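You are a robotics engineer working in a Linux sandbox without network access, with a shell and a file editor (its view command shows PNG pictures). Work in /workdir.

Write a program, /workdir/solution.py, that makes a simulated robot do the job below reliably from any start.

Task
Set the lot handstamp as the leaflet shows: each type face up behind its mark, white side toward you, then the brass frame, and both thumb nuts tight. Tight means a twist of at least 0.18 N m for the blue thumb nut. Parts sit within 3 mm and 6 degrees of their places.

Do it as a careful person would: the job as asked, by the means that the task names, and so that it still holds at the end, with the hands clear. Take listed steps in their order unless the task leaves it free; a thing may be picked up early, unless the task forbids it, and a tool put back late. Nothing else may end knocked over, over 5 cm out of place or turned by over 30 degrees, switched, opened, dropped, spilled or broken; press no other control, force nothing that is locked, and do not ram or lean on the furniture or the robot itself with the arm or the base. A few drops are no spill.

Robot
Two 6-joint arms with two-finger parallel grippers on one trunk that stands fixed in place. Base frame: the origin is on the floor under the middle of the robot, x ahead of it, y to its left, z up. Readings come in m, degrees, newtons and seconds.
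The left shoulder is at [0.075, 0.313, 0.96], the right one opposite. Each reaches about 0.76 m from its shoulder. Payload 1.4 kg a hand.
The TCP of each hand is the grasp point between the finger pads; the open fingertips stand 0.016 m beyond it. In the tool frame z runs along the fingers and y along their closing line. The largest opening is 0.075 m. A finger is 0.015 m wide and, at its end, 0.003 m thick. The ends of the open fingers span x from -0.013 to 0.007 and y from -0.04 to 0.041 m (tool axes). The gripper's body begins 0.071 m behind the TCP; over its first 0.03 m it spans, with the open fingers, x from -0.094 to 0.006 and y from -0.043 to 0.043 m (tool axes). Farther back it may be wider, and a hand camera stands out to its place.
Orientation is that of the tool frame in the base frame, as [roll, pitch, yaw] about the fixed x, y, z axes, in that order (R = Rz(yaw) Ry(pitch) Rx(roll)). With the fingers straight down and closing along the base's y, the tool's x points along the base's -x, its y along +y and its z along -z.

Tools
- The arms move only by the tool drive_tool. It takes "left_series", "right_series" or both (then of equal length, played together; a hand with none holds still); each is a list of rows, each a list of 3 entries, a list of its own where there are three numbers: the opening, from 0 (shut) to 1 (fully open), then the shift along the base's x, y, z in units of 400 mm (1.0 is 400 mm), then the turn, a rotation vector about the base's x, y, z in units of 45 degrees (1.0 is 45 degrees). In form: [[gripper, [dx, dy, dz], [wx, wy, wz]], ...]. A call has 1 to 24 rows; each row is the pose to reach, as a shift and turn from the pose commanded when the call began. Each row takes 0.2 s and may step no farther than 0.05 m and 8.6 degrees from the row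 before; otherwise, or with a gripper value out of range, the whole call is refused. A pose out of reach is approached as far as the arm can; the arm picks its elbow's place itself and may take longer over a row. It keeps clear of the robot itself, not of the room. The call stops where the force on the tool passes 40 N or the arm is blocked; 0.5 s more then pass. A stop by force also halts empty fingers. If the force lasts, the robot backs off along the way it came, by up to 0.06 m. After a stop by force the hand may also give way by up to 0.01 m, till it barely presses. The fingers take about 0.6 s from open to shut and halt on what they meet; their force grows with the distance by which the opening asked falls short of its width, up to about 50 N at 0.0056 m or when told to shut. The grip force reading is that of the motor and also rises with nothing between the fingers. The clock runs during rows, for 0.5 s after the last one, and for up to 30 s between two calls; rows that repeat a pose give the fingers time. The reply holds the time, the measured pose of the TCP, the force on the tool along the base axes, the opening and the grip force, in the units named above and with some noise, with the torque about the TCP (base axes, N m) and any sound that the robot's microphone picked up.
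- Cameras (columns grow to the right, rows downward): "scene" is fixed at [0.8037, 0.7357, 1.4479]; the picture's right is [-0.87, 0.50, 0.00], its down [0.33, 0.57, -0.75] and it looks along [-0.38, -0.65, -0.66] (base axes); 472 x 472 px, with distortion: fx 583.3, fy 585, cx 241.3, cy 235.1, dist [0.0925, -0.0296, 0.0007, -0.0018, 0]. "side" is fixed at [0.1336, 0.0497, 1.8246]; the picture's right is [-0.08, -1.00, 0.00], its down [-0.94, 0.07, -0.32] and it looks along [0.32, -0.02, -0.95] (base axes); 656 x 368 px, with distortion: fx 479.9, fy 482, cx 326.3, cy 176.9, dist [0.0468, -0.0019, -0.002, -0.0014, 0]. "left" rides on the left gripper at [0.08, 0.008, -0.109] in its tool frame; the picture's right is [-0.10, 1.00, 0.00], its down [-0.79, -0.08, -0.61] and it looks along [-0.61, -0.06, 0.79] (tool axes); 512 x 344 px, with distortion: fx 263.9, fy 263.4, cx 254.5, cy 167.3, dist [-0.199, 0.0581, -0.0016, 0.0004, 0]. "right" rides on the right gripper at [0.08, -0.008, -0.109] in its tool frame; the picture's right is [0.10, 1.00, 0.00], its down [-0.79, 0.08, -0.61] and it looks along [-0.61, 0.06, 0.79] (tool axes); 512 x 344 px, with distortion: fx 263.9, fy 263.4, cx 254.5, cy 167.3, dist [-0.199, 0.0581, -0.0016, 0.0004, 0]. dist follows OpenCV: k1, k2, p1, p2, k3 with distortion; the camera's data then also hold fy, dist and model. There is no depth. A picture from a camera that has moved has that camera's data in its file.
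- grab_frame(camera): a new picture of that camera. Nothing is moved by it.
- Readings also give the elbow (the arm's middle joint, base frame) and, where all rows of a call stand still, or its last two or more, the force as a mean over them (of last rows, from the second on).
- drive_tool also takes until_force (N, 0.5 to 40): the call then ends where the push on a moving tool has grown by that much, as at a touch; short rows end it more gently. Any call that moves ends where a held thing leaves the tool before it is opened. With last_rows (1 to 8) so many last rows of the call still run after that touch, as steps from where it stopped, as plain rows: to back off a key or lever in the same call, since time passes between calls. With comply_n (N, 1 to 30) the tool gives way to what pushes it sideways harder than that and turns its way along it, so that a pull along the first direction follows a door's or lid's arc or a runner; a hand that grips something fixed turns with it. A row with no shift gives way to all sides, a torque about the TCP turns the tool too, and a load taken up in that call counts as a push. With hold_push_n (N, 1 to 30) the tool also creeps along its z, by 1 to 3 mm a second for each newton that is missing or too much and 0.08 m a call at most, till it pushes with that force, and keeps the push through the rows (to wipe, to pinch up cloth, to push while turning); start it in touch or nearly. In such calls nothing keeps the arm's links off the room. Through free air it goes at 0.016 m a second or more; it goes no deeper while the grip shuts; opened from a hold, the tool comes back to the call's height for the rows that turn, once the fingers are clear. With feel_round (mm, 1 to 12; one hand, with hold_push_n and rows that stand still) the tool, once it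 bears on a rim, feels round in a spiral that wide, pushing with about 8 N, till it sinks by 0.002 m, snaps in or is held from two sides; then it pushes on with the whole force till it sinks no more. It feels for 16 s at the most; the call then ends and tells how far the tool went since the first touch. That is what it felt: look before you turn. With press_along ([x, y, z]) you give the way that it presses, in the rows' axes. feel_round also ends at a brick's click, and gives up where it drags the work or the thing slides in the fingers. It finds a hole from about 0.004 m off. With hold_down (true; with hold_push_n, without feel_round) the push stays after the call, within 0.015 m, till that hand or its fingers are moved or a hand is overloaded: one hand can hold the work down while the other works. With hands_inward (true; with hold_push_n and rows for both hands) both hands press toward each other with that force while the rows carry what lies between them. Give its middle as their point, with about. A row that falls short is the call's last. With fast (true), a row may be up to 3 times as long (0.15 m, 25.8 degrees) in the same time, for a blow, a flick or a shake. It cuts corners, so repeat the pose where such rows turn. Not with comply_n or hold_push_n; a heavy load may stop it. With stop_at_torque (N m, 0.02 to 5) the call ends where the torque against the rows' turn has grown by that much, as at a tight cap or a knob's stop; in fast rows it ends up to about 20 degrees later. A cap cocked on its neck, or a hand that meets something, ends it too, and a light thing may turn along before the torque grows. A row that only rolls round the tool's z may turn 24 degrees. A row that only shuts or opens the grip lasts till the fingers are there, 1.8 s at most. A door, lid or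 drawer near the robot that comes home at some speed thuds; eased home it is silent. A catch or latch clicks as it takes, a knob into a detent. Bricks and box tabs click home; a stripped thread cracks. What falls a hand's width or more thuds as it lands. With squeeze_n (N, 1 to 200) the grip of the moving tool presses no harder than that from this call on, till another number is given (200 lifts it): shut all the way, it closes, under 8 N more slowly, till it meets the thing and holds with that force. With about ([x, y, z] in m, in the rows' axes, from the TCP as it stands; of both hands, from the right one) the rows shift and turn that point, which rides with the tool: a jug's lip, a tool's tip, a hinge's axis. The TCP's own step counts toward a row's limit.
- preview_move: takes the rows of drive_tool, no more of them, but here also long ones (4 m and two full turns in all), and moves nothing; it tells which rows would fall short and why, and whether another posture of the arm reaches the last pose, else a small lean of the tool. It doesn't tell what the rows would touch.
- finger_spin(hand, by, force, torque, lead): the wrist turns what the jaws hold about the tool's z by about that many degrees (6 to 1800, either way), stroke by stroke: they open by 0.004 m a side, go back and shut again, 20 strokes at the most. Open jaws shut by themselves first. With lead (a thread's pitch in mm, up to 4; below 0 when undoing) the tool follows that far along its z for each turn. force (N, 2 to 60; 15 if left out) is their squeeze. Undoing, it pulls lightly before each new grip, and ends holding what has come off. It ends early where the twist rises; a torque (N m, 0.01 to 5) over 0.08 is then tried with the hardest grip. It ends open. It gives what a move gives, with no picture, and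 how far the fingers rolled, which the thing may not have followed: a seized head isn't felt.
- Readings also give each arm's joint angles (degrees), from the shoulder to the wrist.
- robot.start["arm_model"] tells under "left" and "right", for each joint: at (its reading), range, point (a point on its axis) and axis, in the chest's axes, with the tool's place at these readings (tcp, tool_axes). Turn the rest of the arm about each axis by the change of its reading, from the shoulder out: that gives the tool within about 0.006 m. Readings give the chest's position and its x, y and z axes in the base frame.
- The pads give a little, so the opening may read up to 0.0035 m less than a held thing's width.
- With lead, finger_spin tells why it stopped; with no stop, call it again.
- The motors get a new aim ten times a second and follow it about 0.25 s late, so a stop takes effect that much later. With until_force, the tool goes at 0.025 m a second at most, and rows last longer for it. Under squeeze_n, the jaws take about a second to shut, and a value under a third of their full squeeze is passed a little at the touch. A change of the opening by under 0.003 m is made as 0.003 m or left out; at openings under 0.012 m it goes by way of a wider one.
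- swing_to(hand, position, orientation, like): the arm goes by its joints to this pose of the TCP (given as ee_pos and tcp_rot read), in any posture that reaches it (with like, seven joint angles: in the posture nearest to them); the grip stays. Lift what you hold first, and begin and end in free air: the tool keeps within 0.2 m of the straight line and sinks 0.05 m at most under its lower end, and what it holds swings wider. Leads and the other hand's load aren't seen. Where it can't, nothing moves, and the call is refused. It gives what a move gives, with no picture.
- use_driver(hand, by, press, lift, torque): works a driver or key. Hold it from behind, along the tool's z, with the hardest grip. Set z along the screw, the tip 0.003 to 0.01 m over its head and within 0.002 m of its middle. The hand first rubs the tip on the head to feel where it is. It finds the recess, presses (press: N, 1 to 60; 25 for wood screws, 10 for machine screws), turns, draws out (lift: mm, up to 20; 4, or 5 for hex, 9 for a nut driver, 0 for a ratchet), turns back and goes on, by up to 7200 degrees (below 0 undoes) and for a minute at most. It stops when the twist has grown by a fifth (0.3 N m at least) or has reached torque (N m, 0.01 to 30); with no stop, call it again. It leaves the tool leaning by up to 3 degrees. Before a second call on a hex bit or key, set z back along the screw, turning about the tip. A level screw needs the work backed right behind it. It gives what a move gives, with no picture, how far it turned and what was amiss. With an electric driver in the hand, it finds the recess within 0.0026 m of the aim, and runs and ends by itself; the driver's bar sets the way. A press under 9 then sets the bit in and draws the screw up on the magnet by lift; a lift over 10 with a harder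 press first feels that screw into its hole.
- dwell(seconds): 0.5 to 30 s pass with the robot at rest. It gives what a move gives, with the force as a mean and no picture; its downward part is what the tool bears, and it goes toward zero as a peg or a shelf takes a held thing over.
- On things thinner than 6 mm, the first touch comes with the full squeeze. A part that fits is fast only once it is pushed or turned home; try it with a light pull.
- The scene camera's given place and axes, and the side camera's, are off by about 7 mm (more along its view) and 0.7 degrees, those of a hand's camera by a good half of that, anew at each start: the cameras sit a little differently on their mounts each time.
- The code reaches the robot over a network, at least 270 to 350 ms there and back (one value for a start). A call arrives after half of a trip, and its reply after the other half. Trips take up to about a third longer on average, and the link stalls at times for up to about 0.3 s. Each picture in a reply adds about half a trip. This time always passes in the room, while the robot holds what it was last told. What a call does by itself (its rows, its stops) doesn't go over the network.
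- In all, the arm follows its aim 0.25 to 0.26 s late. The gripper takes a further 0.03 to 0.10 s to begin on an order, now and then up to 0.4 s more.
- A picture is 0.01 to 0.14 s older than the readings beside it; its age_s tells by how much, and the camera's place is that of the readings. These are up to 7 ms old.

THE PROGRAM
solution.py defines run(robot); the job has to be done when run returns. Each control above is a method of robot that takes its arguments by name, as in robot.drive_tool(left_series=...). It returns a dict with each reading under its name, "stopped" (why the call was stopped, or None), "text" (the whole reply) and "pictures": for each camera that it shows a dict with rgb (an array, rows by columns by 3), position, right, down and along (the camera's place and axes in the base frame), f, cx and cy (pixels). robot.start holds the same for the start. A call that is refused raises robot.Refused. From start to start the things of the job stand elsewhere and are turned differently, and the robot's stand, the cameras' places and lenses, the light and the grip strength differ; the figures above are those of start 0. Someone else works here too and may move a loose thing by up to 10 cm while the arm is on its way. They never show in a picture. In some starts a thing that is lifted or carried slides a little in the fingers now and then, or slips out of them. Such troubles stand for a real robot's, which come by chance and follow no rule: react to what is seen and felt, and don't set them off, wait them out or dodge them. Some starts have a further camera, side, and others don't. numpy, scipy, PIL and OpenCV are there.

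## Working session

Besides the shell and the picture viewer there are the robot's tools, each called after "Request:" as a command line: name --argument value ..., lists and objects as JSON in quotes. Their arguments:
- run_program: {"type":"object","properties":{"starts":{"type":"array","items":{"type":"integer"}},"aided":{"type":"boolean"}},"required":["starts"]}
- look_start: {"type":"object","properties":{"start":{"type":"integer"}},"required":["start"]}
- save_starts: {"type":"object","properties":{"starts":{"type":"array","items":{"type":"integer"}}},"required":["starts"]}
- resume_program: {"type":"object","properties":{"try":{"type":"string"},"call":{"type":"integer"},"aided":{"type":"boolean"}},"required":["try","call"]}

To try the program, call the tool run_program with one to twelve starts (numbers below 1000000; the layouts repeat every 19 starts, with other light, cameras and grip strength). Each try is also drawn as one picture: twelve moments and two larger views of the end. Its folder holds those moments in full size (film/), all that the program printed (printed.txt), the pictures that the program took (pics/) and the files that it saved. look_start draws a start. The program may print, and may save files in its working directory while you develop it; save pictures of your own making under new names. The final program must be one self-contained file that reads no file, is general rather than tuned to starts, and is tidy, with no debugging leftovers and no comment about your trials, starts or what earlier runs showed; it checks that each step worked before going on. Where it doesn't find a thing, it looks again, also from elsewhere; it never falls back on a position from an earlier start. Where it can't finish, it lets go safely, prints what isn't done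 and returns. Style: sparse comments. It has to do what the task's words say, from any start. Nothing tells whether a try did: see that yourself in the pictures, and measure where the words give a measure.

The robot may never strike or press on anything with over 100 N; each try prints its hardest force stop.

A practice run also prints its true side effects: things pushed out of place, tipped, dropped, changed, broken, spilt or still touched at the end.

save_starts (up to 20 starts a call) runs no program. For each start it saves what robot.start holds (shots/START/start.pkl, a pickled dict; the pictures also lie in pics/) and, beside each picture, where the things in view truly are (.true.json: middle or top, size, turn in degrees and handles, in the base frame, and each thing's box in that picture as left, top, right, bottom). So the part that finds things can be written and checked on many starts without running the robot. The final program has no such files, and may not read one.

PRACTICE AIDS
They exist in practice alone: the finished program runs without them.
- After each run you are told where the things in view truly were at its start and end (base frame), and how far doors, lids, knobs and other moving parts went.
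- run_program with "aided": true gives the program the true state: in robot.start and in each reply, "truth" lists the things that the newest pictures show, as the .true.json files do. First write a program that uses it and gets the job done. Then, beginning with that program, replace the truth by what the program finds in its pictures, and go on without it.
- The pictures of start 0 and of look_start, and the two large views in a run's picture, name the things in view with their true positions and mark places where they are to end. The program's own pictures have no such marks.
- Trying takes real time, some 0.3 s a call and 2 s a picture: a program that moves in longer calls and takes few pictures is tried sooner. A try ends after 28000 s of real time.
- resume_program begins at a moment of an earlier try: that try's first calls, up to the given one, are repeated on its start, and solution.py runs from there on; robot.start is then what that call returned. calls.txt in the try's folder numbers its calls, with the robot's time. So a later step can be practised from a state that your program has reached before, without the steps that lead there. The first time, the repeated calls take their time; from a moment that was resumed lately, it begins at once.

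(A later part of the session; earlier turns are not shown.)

Request:
run_program --starts '[133,136,130,127,128,126,134,144]' --aided true

```text
start 133: the program ran to its end; ended at 1622 s after 763 calls; force stops 0; side effects: none; picture: runs/048_start133/film.png
truly, at the start (base frame, m): figure nine type middle [0.483, 0.405, 0.74], turned -90.0 degrees; figure two type middle [0.483, 0.317, 0.74], turned -90.0 degrees; letter l type middle [0.483, 0.273, 0.74], turned -90.0 degrees; figure three type middle [0.545, 0.361, 0.74], turned -90.0 degrees; figure seven type middle [0.545, 0.317, 0.74], turned -90.0 degrees; figure four type middle [0.545, 0.273, 0.74], turned -90.0 degrees; letter t type middle [0.483, -0.161, 0.74], turned -90.0 degrees; letter o type middle [0.483, -0.205, 0.74], turned -90.0 degrees; brass clamp frame middle [0.643, -0.113, 0.738], turned -90.0 degrees; blue thumb nut middle [0.553, -0.095, 0.728], turned -90.0 degrees; blue thumb nut middle [0.553, -0.165, 0.728], turned -90.0 degrees; packing carton front flap middle [0.57, 0.565, 0.87], turned to 6.0 degrees (shut -90.0, open 60.0); letter e type middle [0.483, 0.361, 0.74], turned -90.0 degrees; figure five type middle [0.545, 0.405, 0.74], turned -90.0 degrees; packing carton right flap middle [0.63, 0.48, 0.866], turned to 5.0 degrees (shut -90.0, open 60.0); figure one type middle [0.483, -0.117, 0.74], turned -90.0 degrees
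truly, at the end (base frame, m): figure nine type middle [0.528, 0.134, 0.756], turned -90.0 degrees; figure two type middle [0.528, 0.12, 0.756], turned -91.0 degrees; letter l type middle [0.528, 0.05, 0.756], turned -90.0 degrees; figure three type middle [0.528, 0.147, 0.756], turned -90.0 degrees; figure seven type middle [0.528, 0.106, 0.756], turned -91.0 degrees; figure four type middle [0.528, 0.092, 0.756], turned -90.0 degrees; letter t type middle [0.528, 0.078, 0.756], turned -90.0 degrees; letter o type middle [0.528, 0.064, 0.756], turned -90.0 degrees; brass clamp frame middle [0.528, 0.1, 0.752], turned -90.0 degrees; blue thumb nut middle [0.529, 0.194, 0.762], turned -128.0 degrees; blue thumb nut middle [0.528, 0.006, 0.762], turned 135.0 degrees; letter e type middle [0.484, 0.361, 0.74], turned -90.0 degrees; packing carton front flap middle [0.57, 0.565, 0.87], turned to 6.0 degrees (shut -90.0, open 60.0); figure five type middle [0.546, 0.405, 0.74], turned -90.0 degrees; packing carton right flap middle [0.63, 0.48, 0.866], turned to 5.0 degrees (shut -90.0, open 60.0); packing carton left flap middle [0.63, 0.65, 0.866], turned to 7.0 degrees (shut -90.0, open 60.0)
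truly, parts that move: packing carton front flap turns from -90 (shut) to 60 (open) degrees: 6 at the start, 6 to 6 on the way, 6 at the end; packing carton right flap turns from -90 (shut) to 60 (open) degrees: 5 at the start, 5 to 5 on the way, 5 at the end; packing carton left flap turns from -90 (shut) to 60 (open) degrees: 7 at the start, 7 to 7 on the way, 7 at the end
Trouble: stopped in row 11 (right hand): the held thing left the tool; the commanded pose is now the measured one
Trouble: something holds the left hand back
The handstamp is set.

start 136: the program ran to its end; ended at 700 s after 351 calls; force stops 0; side effects: none; picture: runs/048_start136/film.png
truly, at the start (base frame, m): figure nine type middle [0.483, 0.405, 0.74], turned -90.0 degrees; figure two type middle [0.483, 0.317, 0.74], turned -90.0 degrees; letter l type middle [0.483, 0.273, 0.74], turned -90.0 degrees; figure three type middle [0.545, 0.361, 0.74], turned -90.0 degrees; figure seven type middle [0.545, 0.317, 0.74], turned -90.0 degrees; figure four type middle [0.545, 0.273, 0.74], turned -90.0 degrees; letter t type middle [0.483, -0.161, 0.74], turned -90.0 degrees; letter o type middle [0.484, -0.216, 0.74], turned -27.0 degrees; brass clamp frame middle [0.643, -0.113, 0.738], turned -90.0 degrees; blue thumb nut middle [0.553, -0.095, 0.728], turned -90.0 degrees; blue thumb nut middle [0.553, -0.165, 0.728], turned -90.0 degrees; packing carton front flap middle [0.57, 0.565, 0.87], turned to 6.0 degrees (shut -90.0, open 60.0); letter e type middle [0.483, 0.361, 0.74], turned -90.0 degrees; packing carton left flap middle [0.63, 0.65, 0.866], turned to 7.0 degrees (shut -90.0, open 60.0); packing carton right flap middle [0.63, 0.481, 0.866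], turned to 5.0 degrees (shut -90.0, open 60.0); figure five type middle [0.545, 0.405, 0.74], turned -90.0 degrees
truly, at the end (base frame, m): figure nine type middle [0.529, 0.132, 0.756], turned -90.0 degrees; figure two type middle [0.528, 0.119, 0.756], turned -90.0 degrees; letter l type middle [0.529, 0.05, 0.756], turned -90.0 degrees; figure three type middle [0.528, 0.148, 0.756], turned -90.0 degrees; figure seven type middle [0.529, 0.105, 0.756], turned -90.0 degrees; figure four type middle [0.529, 0.091, 0.756], turned -90.0 degrees; letter t type middle [0.529, 0.077, 0.756], turned -90.0 degrees; letter o type middle [0.528, 0.063, 0.756], turned -90.0 degrees; brass clamp frame middle [0.643, -0.113, 0.738], turned -90.0 degrees; blue thumb nut middle [0.553, -0.095, 0.728], turned -90.0 degrees; blue thumb nut middle [0.553, -0.165, 0.728], turned -90.0 degrees; letter e type middle [0.483, 0.361, 0.74], turned -90.0 degrees; packing carton front flap middle [0.57, 0.565, 0.87], turned to 6.0 degrees (shut -90.0, open 60.0); figure five type middle [0.545, 0.405, 0.74], turned -90.0 degrees; packing carton right flap middle [0.63, 0.481, 0.866], turned to 5.0 degrees (shut -90.0, open 60.0); packing carton left flap middle [0.63, 0.65, 0.866], turned to 7.0 degrees (shut -90.0, open 60.0)
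truly, parts that move: packing carton front flap turns from -90 (shut) to 60 (open) degrees: 6 at the start, 6 to 6 on the way, 6 at the end; packing carton left flap turns from -90 (shut) to 60 (open) degrees: 7 at the start, 7 to 7 on the way, 7 at the end; packing carton right flap turns from -90 (shut) to 60 (open) degrees: 5 at the start, 5 to 5 on the way, 5 at the end
Trouble: no way to take the type O
Trouble: no way to take the brass frame
Trouble: no way to take the brass frame
Trouble: no way to take the brass frame
Trouble: no way to take the brass frame
Trouble: no way to take the brass frame
Trouble: no way to take the brass frame
Trouble: no way to take the brass frame
Trouble: no way to take the brass frame
Stopped: no way to take the brass frame
Not done: brass frame, a tight thumb nut, a tight thumb nut

start 130: the program ran to its end; ended at 1876 s after 899 calls; force stops 0; side effects: none; picture: runs/048_start130/film.png
truly, at the start (base frame, m): figure nine type middle [0.483, 0.405, 0.74], turned -90.0 degrees; figure two type middle [0.483, 0.317, 0.74], turned -90.0 degrees; letter l type middle [0.483, 0.257, 0.741], turned 107.0 degrees; figure three type middle [0.545, 0.361, 0.74], turned -90.0 degrees; figure seven type middle [0.545, 0.317, 0.74], turned -90.0 degrees; figure four type middle [0.545, 0.273, 0.74], turned -90.0 degrees; letter t type middle [0.483, -0.161, 0.74], turned -90.0 degrees; letter o type middle [0.483, -0.205, 0.74], turned -90.0 degrees; brass clamp frame middle [0.643, -0.113, 0.738], turned -90.0 degrees; blue thumb nut middle [0.553, -0.095, 0.728], turned -90.0 degrees; blue thumb nut middle [0.545, -0.173, 0.728], turned 131.0 degrees; packing carton front flap middle [0.57,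 0.565, 0.87], turned to 6.0 degrees (shut -90.0, open 60.0); letter e type middle [0.483, 0.361, 0.74], turned -90.0 degrees; figure five type middle [0.545, 0.405, 0.74], turned -90.0 degrees; packing carton right flap middle [0.63, 0.48, 0.866], turned to 5.0 degrees (shut -90.0, open 60.0); figure one type middle [0.483, -0.117, 0.74], turned -90.0 degrees
truly, at the end (base frame, m): figure nine type middle [0.528, 0.132, 0.756], turned -91.0 degrees; figure two type middle [0.528, 0.119, 0.756], turned -91.0 degrees; letter l type middle [0.527, 0.05, 0.756], turned -90.0 degrees; figure three type middle [0.528, 0.146, 0.756], turned -90.0 degrees; figure seven type middle [0.528, 0.105, 0.756], turned -91.0 degrees; figure four type middle [0.528, 0.091, 0.756], turned -90.0 degrees; letter t type middle [0.528, 0.077, 0.756], turned -90.0 degrees; letter o type middle [0.527, 0.064, 0.756], turned -90.0 degrees; brass clamp frame middle [0.528, 0.099, 0.752], turned 89.0 degrees; blue thumb nut middle [0.529, 0.194, 0.762], turned -8.0 degrees; blue thumb nut middle [0.527, 0.006, 0.762], turned 136.0 degrees; letter e type middle [0.483, 0.361, 0.74], turned -90.0 degrees; packing carton front flap middle [0.57, 0.565, 0.87], turned to 6.0 degrees (shut -90.0, open 60.0); figure five type middle [0.545, 0.405, 0.74], turned -90.0 degrees; packing carton right flap middle [0.63, 0.48, 0.866], turned to 5.0 degrees (shut -90.0, open 60.0)
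truly, parts that move: packing carton front flap turns from -90 (shut) to 60 (open) degrees: 6 at the start, 6 to 6 on the way, 6 at the end; packing carton right flap turns from -90 (shut) to 60 (open) degrees: 5 at the start, 5 to 5 on the way, 5 at the end; packing carton left flap turns from -90 (shut) to 60 (open) degrees: 7 at the start, 7 to 7 on the way, 7 at the end
Trouble: something holds the left hand back
Trouble: something holds the left hand back
The handstamp is set.

start 127: the program ran to its end; ended at 1767 s after 805 calls; force stops 0; side effects: none; picture: runs/048_start127/film.png
truly, at the start (base frame, m): figure nine type middle [0.483, 0.355, 0.74], turned -90.0 degrees; figure two type middle [0.483, 0.267, 0.74], turned -90.0 degrees; letter l type middle [0.483, 0.223, 0.74], turned -90.0 degrees; figure three type middle [0.545, 0.311, 0.74], turned -90.0 degrees; figure seven type middle [0.545, 0.267, 0.74], turned -90.0 degrees; figure four type middle [0.545, 0.223, 0.74], turned -90.0 degrees; letter t type middle [0.483, -0.211, 0.74], turned -90.0 degrees; letter o type middle [0.483, -0.264, 0.74], turned 34.0 degrees; brass clamp frame middle [0.643, -0.163, 0.738], turned -90.0 degrees; blue thumb nut middle [0.54, -0.156, 0.728], turned -29.0 degrees; blue thumb nut middle [0.553, -0.215, 0.728], turned -90.0 degrees; packing carton front flap middle [0.57, 0.515, 0.87], turned to 6.0 degrees (shut -90.0, open 60.0); packing carton left flap middle [0.63, 0.6, 0.866], turned to 7.0 degrees (shut -90.0, open 60.0); packing carton right flap middle [0.63, 0.43, 0.866], turned to 5.0 degrees (shut -90.0, open 60.0); letter e type middle [0.483, 0.311, 0.74], turned -90.0 degrees; figure five type middle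 [0.545, 0.355, 0.74], turned -90.0 degrees
truly, at the end (base frame, m): figure nine type middle [0.528, 0.084, 0.756], turned -90.0 degrees; figure two type middle [0.528, 0.07, 0.756], turned -90.0 degrees; letter l type middle [0.528, 0.0, 0.756], turned -90.0 degrees; figure three type middle [0.528, 0.098, 0.756], turned -91.0 degrees; figure seven type middle [0.528, 0.056, 0.756], turned -90.0 degrees; figure four type middle [0.528, 0.042, 0.756], turned -90.0 degrees; letter t type middle [0.528, 0.028, 0.756], turned -90.0 degrees; letter o type middle [0.528, 0.014, 0.756], turned -90.0 degrees; brass clamp frame middle [0.528, 0.049, 0.752], turned 90.0 degrees; blue thumb nut middle [0.529, 0.144, 0.762], turned 166.0 degrees; blue thumb nut middle [0.528, -0.044, 0.762], turned -134.0 degrees; packing carton front flap middle [0.57, 0.515, 0.87], turned to 6.0 degrees (shut -90.0, open 60.0); letter e type middle [0.483, 0.311, 0.74], turned -90.0 degrees; figure five type middle [0.545, 0.355, 0.74], turned -90.0 degrees; packing carton right flap middle [0.63, 0.43, 0.866], turned to 5.0 degrees (shut -90.0, open 60.0); packing carton left flap middle [0.63, 0.6, 0.866], turned to 7.0 degrees (shut -90.0, open 60.0)
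truly, parts that move: packing carton front flap turns from -90 (shut) to 60 (open) degrees: 6 at the start, 6 to 6 on the way, 6 at the end; packing carton left flap turns from -90 (shut) to 60 (open) degrees: 7 at the start, 7 to 7 on the way, 7 at the end; packing carton right flap turns from -90 (shut) to 60 (open) degrees: 5 at the start, 5 to 5 on the way, 5 at the end
Trouble: no way to take the type O
Trouble: the brass frame is not where it was
Trouble: the line does not read right
The handstamp is set.

start 128: the program ran to its end; ended at 262 s after 121 calls; force stops 0; side effects: none; picture: runs/048_start128/film.png
truly, at the start (base frame, m): figure nine type middle [0.483, 0.355, 0.74], turned -90.0 degrees; figure two type middle [0.483, 0.267, 0.74], turned -90.0 degrees; letter l type middle [0.483, 0.223, 0.74], turned -90.0 degrees; figure three type middle [0.545, 0.311, 0.74], turned -90.0 degrees; figure seven type middle [0.545, 0.267, 0.74], turned -90.0 degrees; figure four type middle [0.545, 0.223, 0.74], turned -90.0 degrees; letter t type middle [0.483, -0.211, 0.74], turned -90.0 degrees; letter o type middle [0.483, -0.255, 0.74], turned -90.0 degrees; brass clamp frame middle [0.643, -0.163, 0.738], turned -90.0 degrees; blue thumb nut middle [0.573, -0.163, 0.728], turned -83.0 degrees; blue thumb nut middle [0.553, -0.215, 0.728], turned -90.0 degrees; packing carton front flap middle [0.57, 0.515, 0.87], turned to 6.0 degrees (shut -90.0, open 60.0); letter e type middle [0.483, 0.311, 0.74], turned -90.0 degrees; packing carton right flap middle [0.63, 0.43, 0.866], turned to 5.0 degrees (shut -90.0, open 60.0); figure one type middle [0.483, -0.167, 0.74], turned -90.0 degrees; figure five type middle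 [0.545, 0.355, 0.74], turned -90.0 degrees
truly, at the end (base frame, m): figure nine type middle [0.483, 0.355, 0.74], turned -90.0 degrees; figure two type middle [0.483, 0.267, 0.74], turned -90.0 degrees; letter l type middle [0.528, 0.001, 0.756], turned -90.0 degrees; figure three type middle [0.545, 0.311, 0.74], turned -90.0 degrees; figure seven type middle [0.545, 0.267, 0.74], turned -90.0 degrees; figure four type middle [0.545, 0.223, 0.74], turned -90.0 degrees; letter t type middle [0.483, -0.211, 0.74], turned -90.0 degrees; letter o type middle [0.483, -0.255, 0.74], turned -90.0 degrees; brass clamp frame middle [0.643, -0.163, 0.738], turned -90.0 degrees; blue thumb nut middle [0.573, -0.163, 0.728], turned -83.0 degrees; blue thumb nut middle [0.553, -0.215, 0.728], turned -90.0 degrees; packing carton front flap middle [0.57, 0.515, 0.87], turned to 6.0 degrees (shut -90.0, open 60.0); letter e type middle [0.483, 0.311, 0.74], turned -90.0 degrees; figure five type middle [0.545, 0.355, 0.74], turned -90.0 degrees; packing carton right flap middle [0.63, 0.43, 0.866], turned to 5.0 degrees (shut -90.0, open 60.0); packing carton left flap middle [0.63, 0.6, 0.866], turned to 7.0 degrees (shut -90.0, open 60.0)
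truly, parts that move: packing carton front flap turns from -90 (shut) to 60 (open) degrees: 6 at the start, 6 to 6 on the way, 6 at the end; packing carton right flap turns from -90 (shut) to 60 (open) degrees: 5 at the start, 5 to 5 on the way, 5 at the end; packing carton left flap turns from -90 (shut) to 60 (open) degrees: 7 at the start, 7 to 7 on the way, 7 at the end
Trouble: no way to take the type O
Trouble: no way to take the type O
Trouble: no way to take the type O
Trouble: no way to take the type O
Trouble: no way to take the type O
Trouble: no way to take the type O
Trouble: no way to take the type O
Trouble: no way to take the type O
Stopped: no way to take the type O
Not done: type O, type T, type 4, type 7, type 2, type 9, type 3, brass frame, a tight thumb nut, a tight thumb nut

start 126: the program ran to its end; ended at 682 s after 299 calls; force stops 0; side effects: none; picture: runs/048_start126/film.png
truly, at the start (base frame, m): figure nine type middle [0.483, 0.305, 0.74], turned -90.0 degrees; figure two type middle [0.483, 0.217, 0.74], turned -90.0 degrees; letter l type middle [0.483, 0.173, 0.74], turned -90.0 degrees; figure three type middle [0.545, 0.261, 0.74], turned -90.0 degrees; figure seven type middle [0.545, 0.217, 0.74], turned -90.0 degrees; figure four type middle [0.545, 0.173, 0.74], turned -90.0 degrees; letter t type middle [0.483, -0.261, 0.74], turned -90.0 degrees; letter o type middle [0.483, -0.305, 0.74], turned -90.0 degrees; brass clamp frame middle [0.643, -0.213, 0.738], turned -90.0 degrees; blue thumb nut middle [0.553, -0.195, 0.728], turned -90.0 degrees; blue thumb nut middle [0.553, -0.265, 0.728], turned -90.0 degrees; letter f type middle [0.483, -0.173, 0.74], turned -90.0 degrees;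 figure one type middle [0.483, -0.217, 0.74], turned -90.0 degrees; handstamp block middle [0.528, 0.0, 0.744], turned -90.0 degrees; packing carton front flap middle [0.57, 0.465, 0.87], turned to 6.0 degrees (shut -90.0, open 60.0); stamp board middle [0.594, 0.0, 0.722], turned -90.0 degrees
truly, at the end (base frame, m): figure nine type middle [0.483, 0.305, 0.74], turned -90.0 degrees; figure two type middle [0.483, 0.217, 0.74], turned -90.0 degrees; letter l type middle [0.483, 0.173, 0.74], turned -90.0 degrees; figure three type middle [0.417, 0.001, 0.728], turned -120.0 degrees; figure seven type middle [0.545, 0.217, 0.74], turned -90.0 degrees; figure four type middle [0.545, 0.173, 0.74], turned -90.0 degrees; letter t type middle [0.483, -0.261, 0.74], turned -90.0 degrees; letter o type middle [0.483, -0.305, 0.74], turned -90.0 degrees; brass clamp frame middle [0.643, -0.213, 0.738], turned -90.0 degrees; blue thumb nut middle [0.553, -0.195, 0.728], turned -90.0 degrees; blue thumb nut middle [0.553, -0.265, 0.728], turned -90.0 degrees; packing carton front flap middle [0.57, 0.465, 0.87], turned to 6.0 degrees (shut -90.0, open 60.0); letter e type middle [0.483, 0.261, 0.74], turned -90.0 degrees; figure one type middle [0.483, -0.217, 0.74], turned -90.0 degrees; packing carton left flap middle [0.63, 0.55, 0.866], turned to 7.0 degrees (shut -90.0, open 60.0); figure five type middle [0.545, 0.305, 0.74], turned -90.0 degrees
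truly, parts that move: packing carton front flap turns from -90 (shut) to 60 (open) degrees: 6 at the start, 6 to 6 on the way, 6 at the end; packing carton left flap turns from -90 (shut) to 60 (open) degrees: 7 at the start, 7 to 7 on the way, 7 at the end; packing carton right flap turns from -90 (shut) to 60 (open) degrees: 5 at the start, 5 to 5 on the way, 5 at the end
Trouble: the type 4 was not found
Trouble: the type 4 was not found
Trouble: something holds the left hand back
Trouble: something holds the left hand back
Trouble: something holds the left hand back
Trouble: something holds the left hand back
Trouble: something holds the left hand back
Trouble: something holds the left hand back
Trouble: something holds the left hand back
Trouble: something holds the left hand back
Stopped: something holds the left hand back
Not done: type 3, type 9, type 2, type 7, type 4, type T, type O, type L, brass frame, a tight thumb nut, a tight thumb nut

start 134: the program ran to its end; ended at 1704 s after 825 calls; force stops 0; side effects: none; picture: runs/048_start134/film.png
truly, at the start (base frame, m): figure nine type middle [0.483, 0.205, 0.74], turned -90.0 degrees; figure two type middle [0.483, 0.117, 0.74], turned -90.0 degrees; letter l type middle [0.483, 0.073, 0.74], turned -90.0 degrees; figure three type middle [0.545, 0.161, 0.74], turned -90.0 degrees; figure seven type middle [0.545, 0.117, 0.74], turned -90.0 degrees; figure four type middle [0.545, 0.073, 0.74], turned -90.0 degrees; letter t type middle [0.483, -0.361, 0.74], turned -90.0 degrees; letter o type middle [0.483, -0.405, 0.74], turned -90.0 degrees; brass clamp frame middle [0.643, -0.313, 0.738], turned -90.0 degrees; blue thumb nut middle [0.546, -0.281, 0.728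], turned 78.0 degrees; blue thumb nut middle [0.553, -0.365, 0.728], turned -90.0 degrees; packing carton front flap middle [0.57, 0.365, 0.87], turned to 6.0 degrees (shut -90.0, open 60.0); packing carton left flap middle [0.63, 0.45, 0.866], turned to 7.0 degrees (shut -90.0, open 60.0); dispatch card middle [0.53, 0.6, 0.71], turned -87.0 degrees; packing carton right flap middle [0.63, 0.28, 0.866], turned to 5.0 degrees (shut -90.0, open 60.0); packing carton middle [0.63, 0.365, 0.773], turned -90.0 degrees
truly, at the end (base frame, m): figure nine type middle [0.528, -0.065, 0.756], turned -91.0 degrees; figure two type middle [0.528, -0.079, 0.756], turned -91.0 degrees; letter l type middle [0.528, -0.149, 0.756], turned -90.0 degrees; figure three type middle [0.528, -0.051, 0.756], turned -91.0 degrees; figure seven type middle [0.528, -0.092, 0.756], turned -90.0 degrees; figure four type middle [0.528, -0.106, 0.756], turned -90.0 degrees; letter t type middle [0.528, -0.12, 0.756], turned -90.0 degrees; letter o type middle [0.528, -0.134, 0.756], turned -90.0 degrees; brass clamp frame middle [0.528, -0.099, 0.752], turned -91.0 degrees; blue thumb nut middle [0.529, -0.005, 0.762], turned 47.0 degrees; blue thumb nut middle [0.527, -0.193, 0.762], turned -130.0 degrees; packing carton front flap middle [0.57, 0.365, 0.87], turned to 6.0 degrees (shut -90.0, open 60.0); figure one type middle [0.483, -0.317, 0.74], turned -90.0 degrees; letter f type middle [0.483, -0.273, 0.74], turned -90.0 degrees; dispatch card middle [0.53, 0.6, 0.71], turned -87.0 degrees; packing carton left flap middle [0.63, 0.45, 0.866], turned to 7.0 degrees (shut -90.0, open 60.0)
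truly, parts that move: packing carton front flap turns from -90 (shut) to 60 (open) degrees: 6 at the start, 6 to 6 on the way, 6 at the end; packing carton left flap turns from -90 (shut) to 60 (open) degrees: 7 at the start, 7 to 7 on the way, 7 at the end; packing carton right flap turns from -90 (shut) to 60 (open) degrees: 5 at the start, 5 to 5 on the way, 5 at the end
Trouble: stopped in row 5 (right hand): the held thing left the tool; the commanded pose is now the measured one
The handstamp is set.

start 144: the program ran to its end; ended at 797 s after 423 calls; force stops 0; side effects: none; picture: runs/048_start144/film.png
truly, at the start (base frame, m): figure nine type middle [0.483, 0.205, 0.74], turned -90.0 degrees; figure two type middle [0.483, 0.117, 0.74], turned -90.0 degrees; letter l type middle [0.483, 0.073, 0.74], turned -90.0 degrees; figure three type middle [0.545, 0.161, 0.74], turned -90.0 degrees; figure seven type middle [0.545, 0.117, 0.74], turned -90.0 degrees; figure four type middle [0.545, 0.073, 0.74], turned -90.0 degrees; letter t type middle [0.483, -0.361, 0.74], turned -90.0 degrees; letter o type middle [0.483, -0.405, 0.74], turned -90.0 degrees; brass clamp frame middle [0.643, -0.313, 0.738], turned -90.0 degrees; blue thumb nut middle [0.553, -0.295, 0.728], turned -90.0 degrees; blue thumb nut middle [0.564, -0.378, 0.728], turned 149.0 degrees; packing carton front flap middle [0.57, 0.365, 0.87], turned to 6.0 degrees (shut -90.0, open 60.0); packing carton left flap middle [0.63, 0.45, 0.866], turned to 7.0 degrees (shut -90.0, open 60.0); dispatch card middle [0.53, 0.6, 0.71], turned -87.0 degrees; packing carton right flap middle [0.63, 0.281, 0.866], turned to 5.0 degrees (shut -90.0, open 60.0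); packing carton middle [0.63, 0.365, 0.773], turned -90.0 degrees
truly, at the end (base frame, m): figure nine type middle [0.528, -0.063, 0.756], turned -90.0 degrees; figure two type middle [0.528, -0.077, 0.756], turned -90.0 degrees; letter l type middle [0.529, -0.147, 0.756], turned -89.0 degrees; figure three type middle [0.529, -0.05, 0.756], turned -90.0 degrees; figure seven type middle [0.529, -0.091, 0.756], turned -90.0 degrees; figure four type middle [0.529, -0.105, 0.756], turned -90.0 degrees; letter t type middle [0.529, -0.119, 0.756], turned -90.0 degrees; letter o type middle [0.528, -0.132, 0.756], turned -90.0 degrees; brass clamp frame middle [0.664, -0.312, 0.738], turned -90.0 degrees; blue thumb nut middle [0.553, -0.295, 0.728], turned -90.0 degrees; blue thumb nut middle [0.564, -0.378, 0.728], turned 149.0 degrees; figure one type middle [0.483, -0.317, 0.74], turned -90.0 degrees; packing carton front flap middle [0.57, 0.365, 0.87], turned to 6.0 degrees (shut -90.0, open 60.0); letter f type middle [0.483, -0.273, 0.74], turned -90.0 degrees; dispatch card middle [0.53, 0.6, 0.71], turned -87.0 degrees; packing carton left flap middle [0.63, 0.45, 0.866], turned to 7.0 degrees (shut -90.0, open 60.0)
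truly, parts that move: packing carton front flap turns from -90 (shut) to 60 (open) degrees: 6 at the start, 6 to 6 on the way, 6 at the end; packing carton left flap turns from -90 (shut) to 60 (open) degrees: 7 at the start, 7 to 7 on the way, 7 at the end; packing carton right flap turns from -90 (shut) to 60 (open) degrees: 5 at the start, 5 to 5 on the way, 5 at the end; sheet end turns from -120 (shut) to 120 (open) degrees: 0 at the start, 0 to 0 on the way, 0 at the end
Trouble: no way to take the type 9
Trouble: a pose is out of the left hand's reach
Trouble: a pose is out of the left hand's reach
Trouble: no free way for the right hand
Trouble: no free way for the right hand
Trouble: no free way for the right hand
Trouble: no free way for the right hand
Trouble: no free way for the right hand
Trouble: no free way for the right hand
Trouble: no free way for the right hand
Trouble: no free way for the right hand
Stopped: no free way for the right hand
Trouble: no free way for the right hand
Trouble: no free way for the right hand
Trouble: no free way for the right hand
Trouble: no free way for the right hand
Trouble: no free way for the right hand
Trouble: no free way for the right hand
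Trouble: no free way for the right hand
Trouble: no free way for the right hand
Not done: brass frame, a tight thumb nut, a tight thumb nut
```

```bash
cd /workdir; grep -n ">>" -B6 runs/048_start128/trace.txt | sed -n 1,50p | cut -c1-200; echo ------; grep -n "holds the left" -B7 runs/048_start133/trace.txt runs/048_start130/trace.txt | cut -c16-230
```

```text
34-     work [-1.1 -53.9 14.6 | -0.3 0.4 -0.0] F[-1.8, 2.1, 1.5] M[0.02, 0.01, -0.02] o15.5 f16
35-    k017 l t96 0.72 [1.5 4.3 1.1 | 0.3 -0.0 0.4] block:76/572 L:45/30 held [0.2 -48.9 16.3 | 2.2 0.8 0.1]  TRUE[ 0.6  0.6 -0. ] y-0 t1/2
36-    k018 l t100 0.87 [-0.5 -0.3 -0.7 | -0.0 0.1 -0.1] block:81/263 L:97/89  
37-  offset type L[-0.1 -46.5 16.0 | -0.0 0.0 -0.0] -> 3.1
38-done add_type clock 100 cpu 3
39-checkpoint c48 call 48
40:>> Trouble: no way to take the type O
--
43-  check_line
44-  view_from [ -0.1 -46.5  46.7] 50
45-    k019 l t107 0.87 [-0.8 1.0 -0.0 | 0.4 -0.2 -0.3] block:93/410  
46-  offset type L[-0.1 -48.8 16.0 | -0.0 0.0 -0.0] -> 0.7
47-  view_from [ -45.  -304.8   18.7] 55
48-    k020 r t117 0.80 [-0.2 0.2 0.3 | 0.3 0.0 -0.2] block:72/100 O:70/114  
49:>> Trouble: no way to take the type O
--
56-  view_from [ -44.7 -304.5   18.7] 55
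57-    k022 r t128 0.81 [0.6 2.6 -0.4 | 0.0 -0.0 0.2] block:81/109 O:67/102  
58-  view_from [ -44.3 -304.8   18.7] 55
59-    k023 r t131 0.81 [0.2 0.6 0.3 | 0.1 -0.0 0.0] block:82/97 O:67/97  
60-  view_from [ -44.2 -304.8   18.7] 55
61-    k024 r t134 0.82 [-0.1 0.5 1.0 | -0.0 0.0 0.0] block:80/35 O:72/97  
62:>> Trouble: no way to take the type O
--
65-  check_line
66-  view_from [ -0.  -48.7  46.8] 50
67-    k025 r t142 0.88 [1.5 -2.8 -1.3 | -0.1 0.1 -0.2] block:89/439  
68-  offset type L[-0.1 -48.3 16.0 | -0.0 0.0 -0.0] -> 1.3
69-  view_from [ -44.5 -305.2   18.7] 55
70-    k026 r t146 0.81 [0.2 1.9 -0.8 | 0.2 -0.1 0.2] block:83/101 O:70/82  
71:>> Trouble: no way to take the type O
--
74-  check_line
75-  view_from [ -0.1 -48.3  46.7] 50
76-    k027 l t159 0.86 [0.0 -0.3 0.3 | 0.0 -0.1 -0.1] block:94/400  
77-  offset type L[-0.1 -48.6 16.0 | -0.0 0.0 -0.0] -> 1.0
78-  view_from [ -44.6 -304.8   18.7] 55
79-    k028 r t169 0.81 [0.1 -1.4 0.4 | 0.2 -0.1 -0.2] block:79/96 O:73/112  
80:>> Trouble: no way to take the type O
--
83-  check_line
84-  view_from [ -0.1 -48.6  46.7] 50
85-    k029 r t176 0.88 [-0.2 -0.5 -1.5 | -0.3 0.1 0.2] block:87/414  
86-  offset type L[-0.1 -48.5 16.0 | -0.0 0.0 -0.0] -> 1.1
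87-  view_from [ -44.6 -304.7   18.7] 55
88-    k030 r t180 0.80 [-0.0 1.7 -0.1 | 0.1 0.0 0.1] block:84/101 O:75/84  
89:>> Trouble: no way to take the type O
--
112-  view_from [-10 145  15] 90
113-    k040 l t229 0.89 [-0.5 -0.4 1.3 | -0.2 0.2 0.2] block:81/234  
------
33/trace.txt-270-  offset type 9[0.4 33.7 16.0 | 0.0 0.0 -0.0] -> -1.3
33/trace.txt-271-  offset type 3[0.5 47.6 16.0 | 0.0 0.0 -0.0] -> -1.6
33/trace.txt-272-done spread_line clock 770 cpu 4
33/trace.txt-273-checkpoint c388 call 388
33/trace.txt-274-  pick left thumb nut[25.0 -195.1 -0.5 | 0.2 -0.5 -106.3] y60 t40 c3.3
33/trace.txt-275-    k127 l t778 0.87 [-0.2 1.1 -2.8 | 0.4 0.1 -0.0] nut:100/63  
33/trace.txt-276-    k128 l t783 0.88 [-0.2 0.5 -0.7 | 0.1 0.1 -0.1] F:90/160 1:79/69 nut:96/35 nut:100/76  
33/trace.txt:277:>> Trouble: something holds the left hand back

30/trace.txt-26-    k012 l t73 0.83 [0.6 0.2 0.5 | 0.1 -0.1 0.1] block:80/173 L:80/55 held [-45.6 154.9 43.0 | -0.2 1.1 -162.6]  TRUE[0.6 1.3 2.2] y-0 t1/1
30/trace.txt-27-  put left [-56.0 0.0 0.0 | 0.0 0.0 0.0]
30/trace.txt-28-    k013 l t80 0.88 [-0.1 0.5 -1.5 | 0.4 0.0 0.1] block:92/494 L:86/50 held [-57.6 1.5 31.6 | 1.5 -0.4 0.2]  TRUE[ 0.8 -1.1  2.7] y-0 t2/2
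30/trace.txt-29-    k014 l t87 0.84 [-0.7 -1.9 -0.4 | 0.1 -0.1 -0.3] block:91/439 L:92/64  
30/trace.txt-30-  pick left type L[-59.8 -1.6 -0.1 | -0.0 -0.1 -0.1] y90 t40 c3.3
30/trace.txt-31-    k015 l t91 0.85 [-1.5 0.3 1.5 | 0.5 -0.4 -0.1] block:92/316 L:63/53  
30/trace.txt-32-    k016 l t96 0.88 [0.4 0.4 0.9 | -0.0 -0.2 -0.1] block:92/373 L:67/70  
30/trace.txt:33:>> Trouble: something holds the left hand back
30/trace.txt-34-  clear_hand
30/trace.txt-35-     send 4 [-60.3 3.9 84.2 | -31.0 31.3 85.2] F[-0.3, 0.6, -0.9] M[-0.02, -0.03, 0.01] o29.4 f0
30/trace.txt-36-  check_line
30/trace.txt-37-  pick left type L[-59.8 -1.7 -0.0 | 0.3 -0.5 -1.1] y90 t40 c3.6
30/trace.txt-38-    k017 l t103 0.84 [0.3 0.9 0.4 | 0.1 -0.1 0.2] block:92/295 L:73/53  
30/trace.txt-39-    k018 l t105 0.87 [0.1 0.3 0.0 | 0.0 0.0 -0.0] block:91/375 L:65/75  
30/trace.txt:40:>> Trouble: something holds the left hand back
```

```bash
cd /workdir; sed -n 1,14p runs/048_start126/trace.txt | cut -c1-420; grep -n "holds the left" -B8 runs/048_start126/trace.txt | sed -n 1,40p | cut -c1-200; echo -----; grep -n "no free way" -B14 runs/048_start144/trace.txt | sed -n 1,40p | cut -c1-200
```

```text
checkpoint c0 call 0
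  view_from [-14.  209.   34.7] 150 (left)
    k001 l t10 0.74 [-5.5 -1.9 9.3 | -2.1 -4.0 1.7] block:86/270  
  view_from [-14.  239.   34.7] 70 (left)
    k002 l t14 0.87 [-0.2 -2.3 0.5 | 0.0 0.4 -0.2] block:91/186  
    k003 l t14 0.80 [0.1 0.0 0.2 | 0.0 0.0 0.0] block:91/186  
   stock +type E[-44.8 261.0 -0.0 | -0.1 0.0 0.5]! +type 2[-44.9 216.8 -0.0 | -0.0 0.0 -0.0]! +type 9[-45.2 305.3 -0.0 | -0.0 -0.0 1.4]! +type 3[17.4 261.4 -0.0 | 0.0 0.0 -0.6] +type L[-44.8 172.7 -0.0 | 0.1 0.0 -1.0]! +type 5[17.0 305.4 -0.0 | -0.0 0.0 2.5] +type 4[17.6 172.7 -0.0 | 0.0 0.0 -0.8] +type 7[17.6 216.7 0.0 | -0.0 0.0 -0.8]
  view_from [ -45.  -209.    34.7] 150 (right)
    k004 r t26 0.78 [-2.9 1.7 3.7 | -1.3 -0.8 -0.4] block:86/262  
  view_from [ -45.  -239.    34.7] 70 (right)
    k005 r t30 0.81 [0.7 1.4 -0.1 | 0.0 0.1 0.2] block:88/280  
    k006 r t30 0.84 [-0.1 -0.1 -0.0 | -0.0 0.0 -0.0] block:88/280  
   stock +type O[-44.8 -305.5 -0.0 | 0.0 -0.0 -0.5]! +type F[-45.0 -173.2 -0.0 | -0.0 -0.0 0.3]! +type 1[-44.9 -217.2 -0.0 | -0.0 -0.0 0.3]! +type T[-44.8 -261.4 -0.0 | -0.0 0.0 0.3]! +thumb nut[24.9 -265.3 -0.0 | 0.0 -0.0 -45.4]! +thumb nut[24.7 -195.3 -0.0 | 0.0 -0.0 -78.0]! +brass frame[114.9 -213.5 11.9 | 0.0 -0.0 0.1]
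  view_from [ 114.9 -213.5   15.9] 110
192-    k092 l t572 0.83 [-0.1 0.3 -0.2 | 0.0 0.1 -0.0] block:100/44 3:100/76 5:67/115 7:90/83 held [17.7 262.1 43.5 | -0.3 1.3 0.7]  TRUE[-0.1 -0.2 -0.2] y0 t0/1
193-  put left [-112.0 0.0 -12.0 | 0.0 0.0 -30.0]
194-    k093 l t577 0.67 [1.9 -0.7 0.1 | -0.3 -0.2 -0.3] block:78/211 3:82/79 held [-110.3 -0.6 21.7 | -0.4 -0.2 -30.5]  TRUE[-1.7  0.5  0.5] y0 t1/0
195-   stock -type ?[-38.8 124.2 25.4 | 65.2 82.4 -59.0]
196-    k094 l t585 0.70 [0.9 1.2 -0.2 | 0.1 -0.1 0.1] block:83/264 3:67/143  
197-  pick left type 3[-110.4 0.7 -12.1 | -0.1 0.1 -29.6] y90 t40 c3.3
198-    k095 l t591 0.89 [-1.0 -1.0 0.4 | 0.4 -0.2 -0.1] block:93/298 3:87/74  
199-    k096 l t596 0.89 [-0.7 -0.1 0.1 | 0.0 0.0 -0.1] block:91/280 3:96/74  
200:>> Trouble: something holds the left hand back
201-  clear_hand
202-     send 3 [-107.4 3.3 90.1 | -21.6 38.3 58.1] F[0.9, -0.9, -0.4] M[0.0, 0.02, 0.01] o30.4 f0
203-  check_line
204-  pick left type 3[-111.7 0.7 -12.1 | -0.3 0.3 -29.7] y90 t40 c4.3
205-    k097 l t602 0.91 [0.7 1.6 -0.7 | 0.1 0.1 0.3] block:93/294 3:90/70  
206-    k098 l t605 0.88 [0.0 0.2 0.4 | -0.0 -0.1 0.0] block:90/273 3:94/81  
207:>> Trouble: something holds the left hand back
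208-  clear_hand
209-     send 3 [-117.9 0.6 76.2 | -19.7 39.0 58.4] F[-0.9, 1.2, -1.2] M[-0.03, -0.02, 0.0] o30.4 f0
210-  check_line
211-  pick left type 3[-111.8 0.7 -12.0 | -0.5 0.2 -29.6] y90 t40 c3.3
212-    k099 l t611 0.90 [-0.7 -1.3 -0.5 | -0.0 -0.1 -0.1] block:95/294 3:84/74  
213-    k100 l t616 0.90 [-0.6 0.2 0.3 | 0.0 0.0 -0.1] block:89/280 3:92/79  
214:>> Trouble: something holds the left hand back
215-  clear_hand
216-     send 3 [-110.6 5.2 85.9 | -20.3 38.3 58.6] F[1.2, -0.2, -1.0] M[-0.02, -0.01, -0.03] o30.4 f0
217-  check_line
218-  pick left type 3[-112.0 0.8 -12.0 | -0.5 0.2 -29.7] y90 t40 c3.3
219-    k101 l t623 0.89 [0.7 0.5 0.2 | -0.0 -0.1 0.1] block:91/296 3:84/74  
220-    k102 l t628 0.89 [-0.0 1.2 -0.0 | -0.0 0.1 0.1] block:91/281 3:93/71  
221:>> Trouble: something holds the left hand back
222-  clear_hand
223-     send 3 [-110.5 5.8 87.2 | -20.4 38.0 58.2] F[-0.7, 0.5, -0.8] M[0.01, -0.01, 0.01] o30.4 f0
224-  check_line
225-  pick left type 3[-112.0 0.8 -12.0 | -0.5 0.1 -29.9] y90 t40 c3.3
226-    k103 l t634 0.92 [0.5 0.4 -0.5 | -0.0 -0.1 0.1] block:93/296 3:91/70  
227-    k104 l t639 0.90 [0.2 0.3 0.1 | -0.0 -0.0 0.0] block:90/278 3:94/74  
228:>> Trouble: something holds the left hand back
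229-  clear_hand
230-     send 3 [-108.0 6.2 87.0 | -20.4 37.8 58.1] F[-0.2, -0.1, 0.2] M[0.0, -0.05, 0.0] o30.4 f0
231-  check_line
-----
260-  offset type 7[0.0 8.0 15.9 | -0.0 0.1 -0.1] -> 1.1
261-  offset type 4[0.0 -5.7 15.9 | -0.0 0.1 -0.1] -> 1.6
262-  offset type T[0.0 -19.5 16.0 | -0.0 0.1 -0.1] -> 1.9
263-  offset type O[0.0 -33.4 16.0 | -0.0 0.1 -0.1] -> 2.2
264-  offset type L[-0.0 -48.0 16.0 | -0.0 0.1 -0.1] -> 1.8
265-done check_line clock 713 cpu 2
266-checkpoint c361 call 361
267-  pick right brass frame[115.4 -213.2 11.1 | 0.3 0.0 0.6] y90 t16 c5.3
268-    k131 r t721 0.69 [-1.5 2.9 -0.1 | 0.2 0.2 0.2] frame:68/158  
269-    k132 r t723 0.73 [-0.6 0.4 0.2 | 0.0 0.1 0.1] frame:68/182  
270-     send 2 [111.8 -212.9 26.0 | -13.0 -13.0 89.5] F[-1.8, -0.6, -1.1] M[-0.07, -0.1, 0.04] o40.2 f51
271-    k133 r t729 0.56 [0.3 -1.0 -0.8 | 0.0 0.0 -0.1] frame:67/168  
272-    k134 r t732 0.78 [-1.1 -0.1 -3.3 | 0.0 0.3 -0.1] block:59/5 frame:35/155 held [118.4 -211.4 52.5 | 0.9 -0.7 0.4]  TRUE[-2.3 -0.5  0.5] y-0 t0/1
273-  put right [-125.0 0.0 -12.0 | 0.0 0.0 10.0]
274:>> Trouble: no free way for the right hand
275-  clear_hand
276-     send 3 [114.7 -213.3 66.2 | -13.2 -13.5 89.4] F[0.1, -0.5, -4.7] M[-0.03, 0.01, 0.01] o40.2 f51
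277-     send 4 [116.6 -213.1 104.2 | -13.6 -14.0 89.4] F[0.4, 0.5, -5.3] M[0.0, -0.06, 0.05] o40.2 f51
278-    k135 r t736 0.81 [-0.8 0.5 -2.0 | 0.0 0.2 0.1] block:76/28 frame:29/134 held [120.3 -210.9 88.8 | 0.9 -1.4 0.5]  TRUE[-2.2 -1.   0.2] y-0 t1/2
279-  put right [-110.0 0.0 -12.0 | 0.0 0.0 0.0]
280:>> Trouble: no free way for the right hand
281-  clear_hand
282-     send 3 [117.3 -212.6 100.3 | -13.6 -14.2 89.4] F[-0.2, 0.7, -4.4] M[0.02, -0.02, -0.02] o40.2 f50
283-    k136 r t740 0.80 [-0.2 0.1 0.5 | 0.0 0.0 0.0] block:83/27 frame:31/135 held [121.7 -210.9 87.4 | 1.0 -1.7 0.5]  TRUE[-1.5 -1.1  0.6] y-0 t1/2
284-  put right [-110.0 0.0 -12.0 | 0.0 0.0 0.0]
285:>> Trouble: no free way for the right hand
286-  clear_hand
287-     send 3 [117.0 -212.2 100.6 | -13.7 -14.3 89.4] F[-0.8, 0.1, -5.3] M[0.0, -0.02, -0.01] o40.2 f51
288-    k137 r t743 0.79 [0.1 -0.2 0.5 | -0.0 -0.1 0.0] block:82/28 frame:30/135 held [121.7 -210.8 87.7 | 1.0 -1.8 0.5]  TRUE[-1.6 -1.1  0.3] y-0 t1/2
289-  put right [-125.0 0.0 -12.0 | 0.0 0.0 10.0]
290:>> Trouble: no free way for the right hand
291-  clear_hand
292-     send 3 [117.4 -212.5 101.3 | -13.7 -14.3 89.5] F[-0.9, -0.8, -4.8] M[0.0, 0.01, 0.01] o40.2 f51
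293-    k138 r t746 0.84 [-0.1 -0.0 -0.1 | 0.0 -0.0 -0.1] block:81/28 frame:31/134 held [121.9 -210.8 87.9 | 1.0 -1.8 0.5]  TRUE[-1.8 -1.1  0.1] y-1 t1/2
294-  put right [-110.0 0.0 -12.0 | 0.0 0.0 0.0]
295:>> Trouble: no free way for the right hand
296-  clear_hand
297-     send 3 [117.6 -212.5 101.4 | -13.8 -14.4 89.5] F[-1.6, -0.4, -5.2] M[0.02, -0.01, 0.01] o40.2 f51
298-    k139 r t750 0.76 [-0.2 0.0 0.0 | 0.0 0.0 0.0] block:76/29 frame:34/134 held [122.0 -210.8 88.1 | 1.0 -1.9 0.5]  TRUE[-1.8 -1.1 -0.1] y-1 t1/2
299-  put right [-110.0 0.0 -12.0 | 0.0 0.0 0.0]
```

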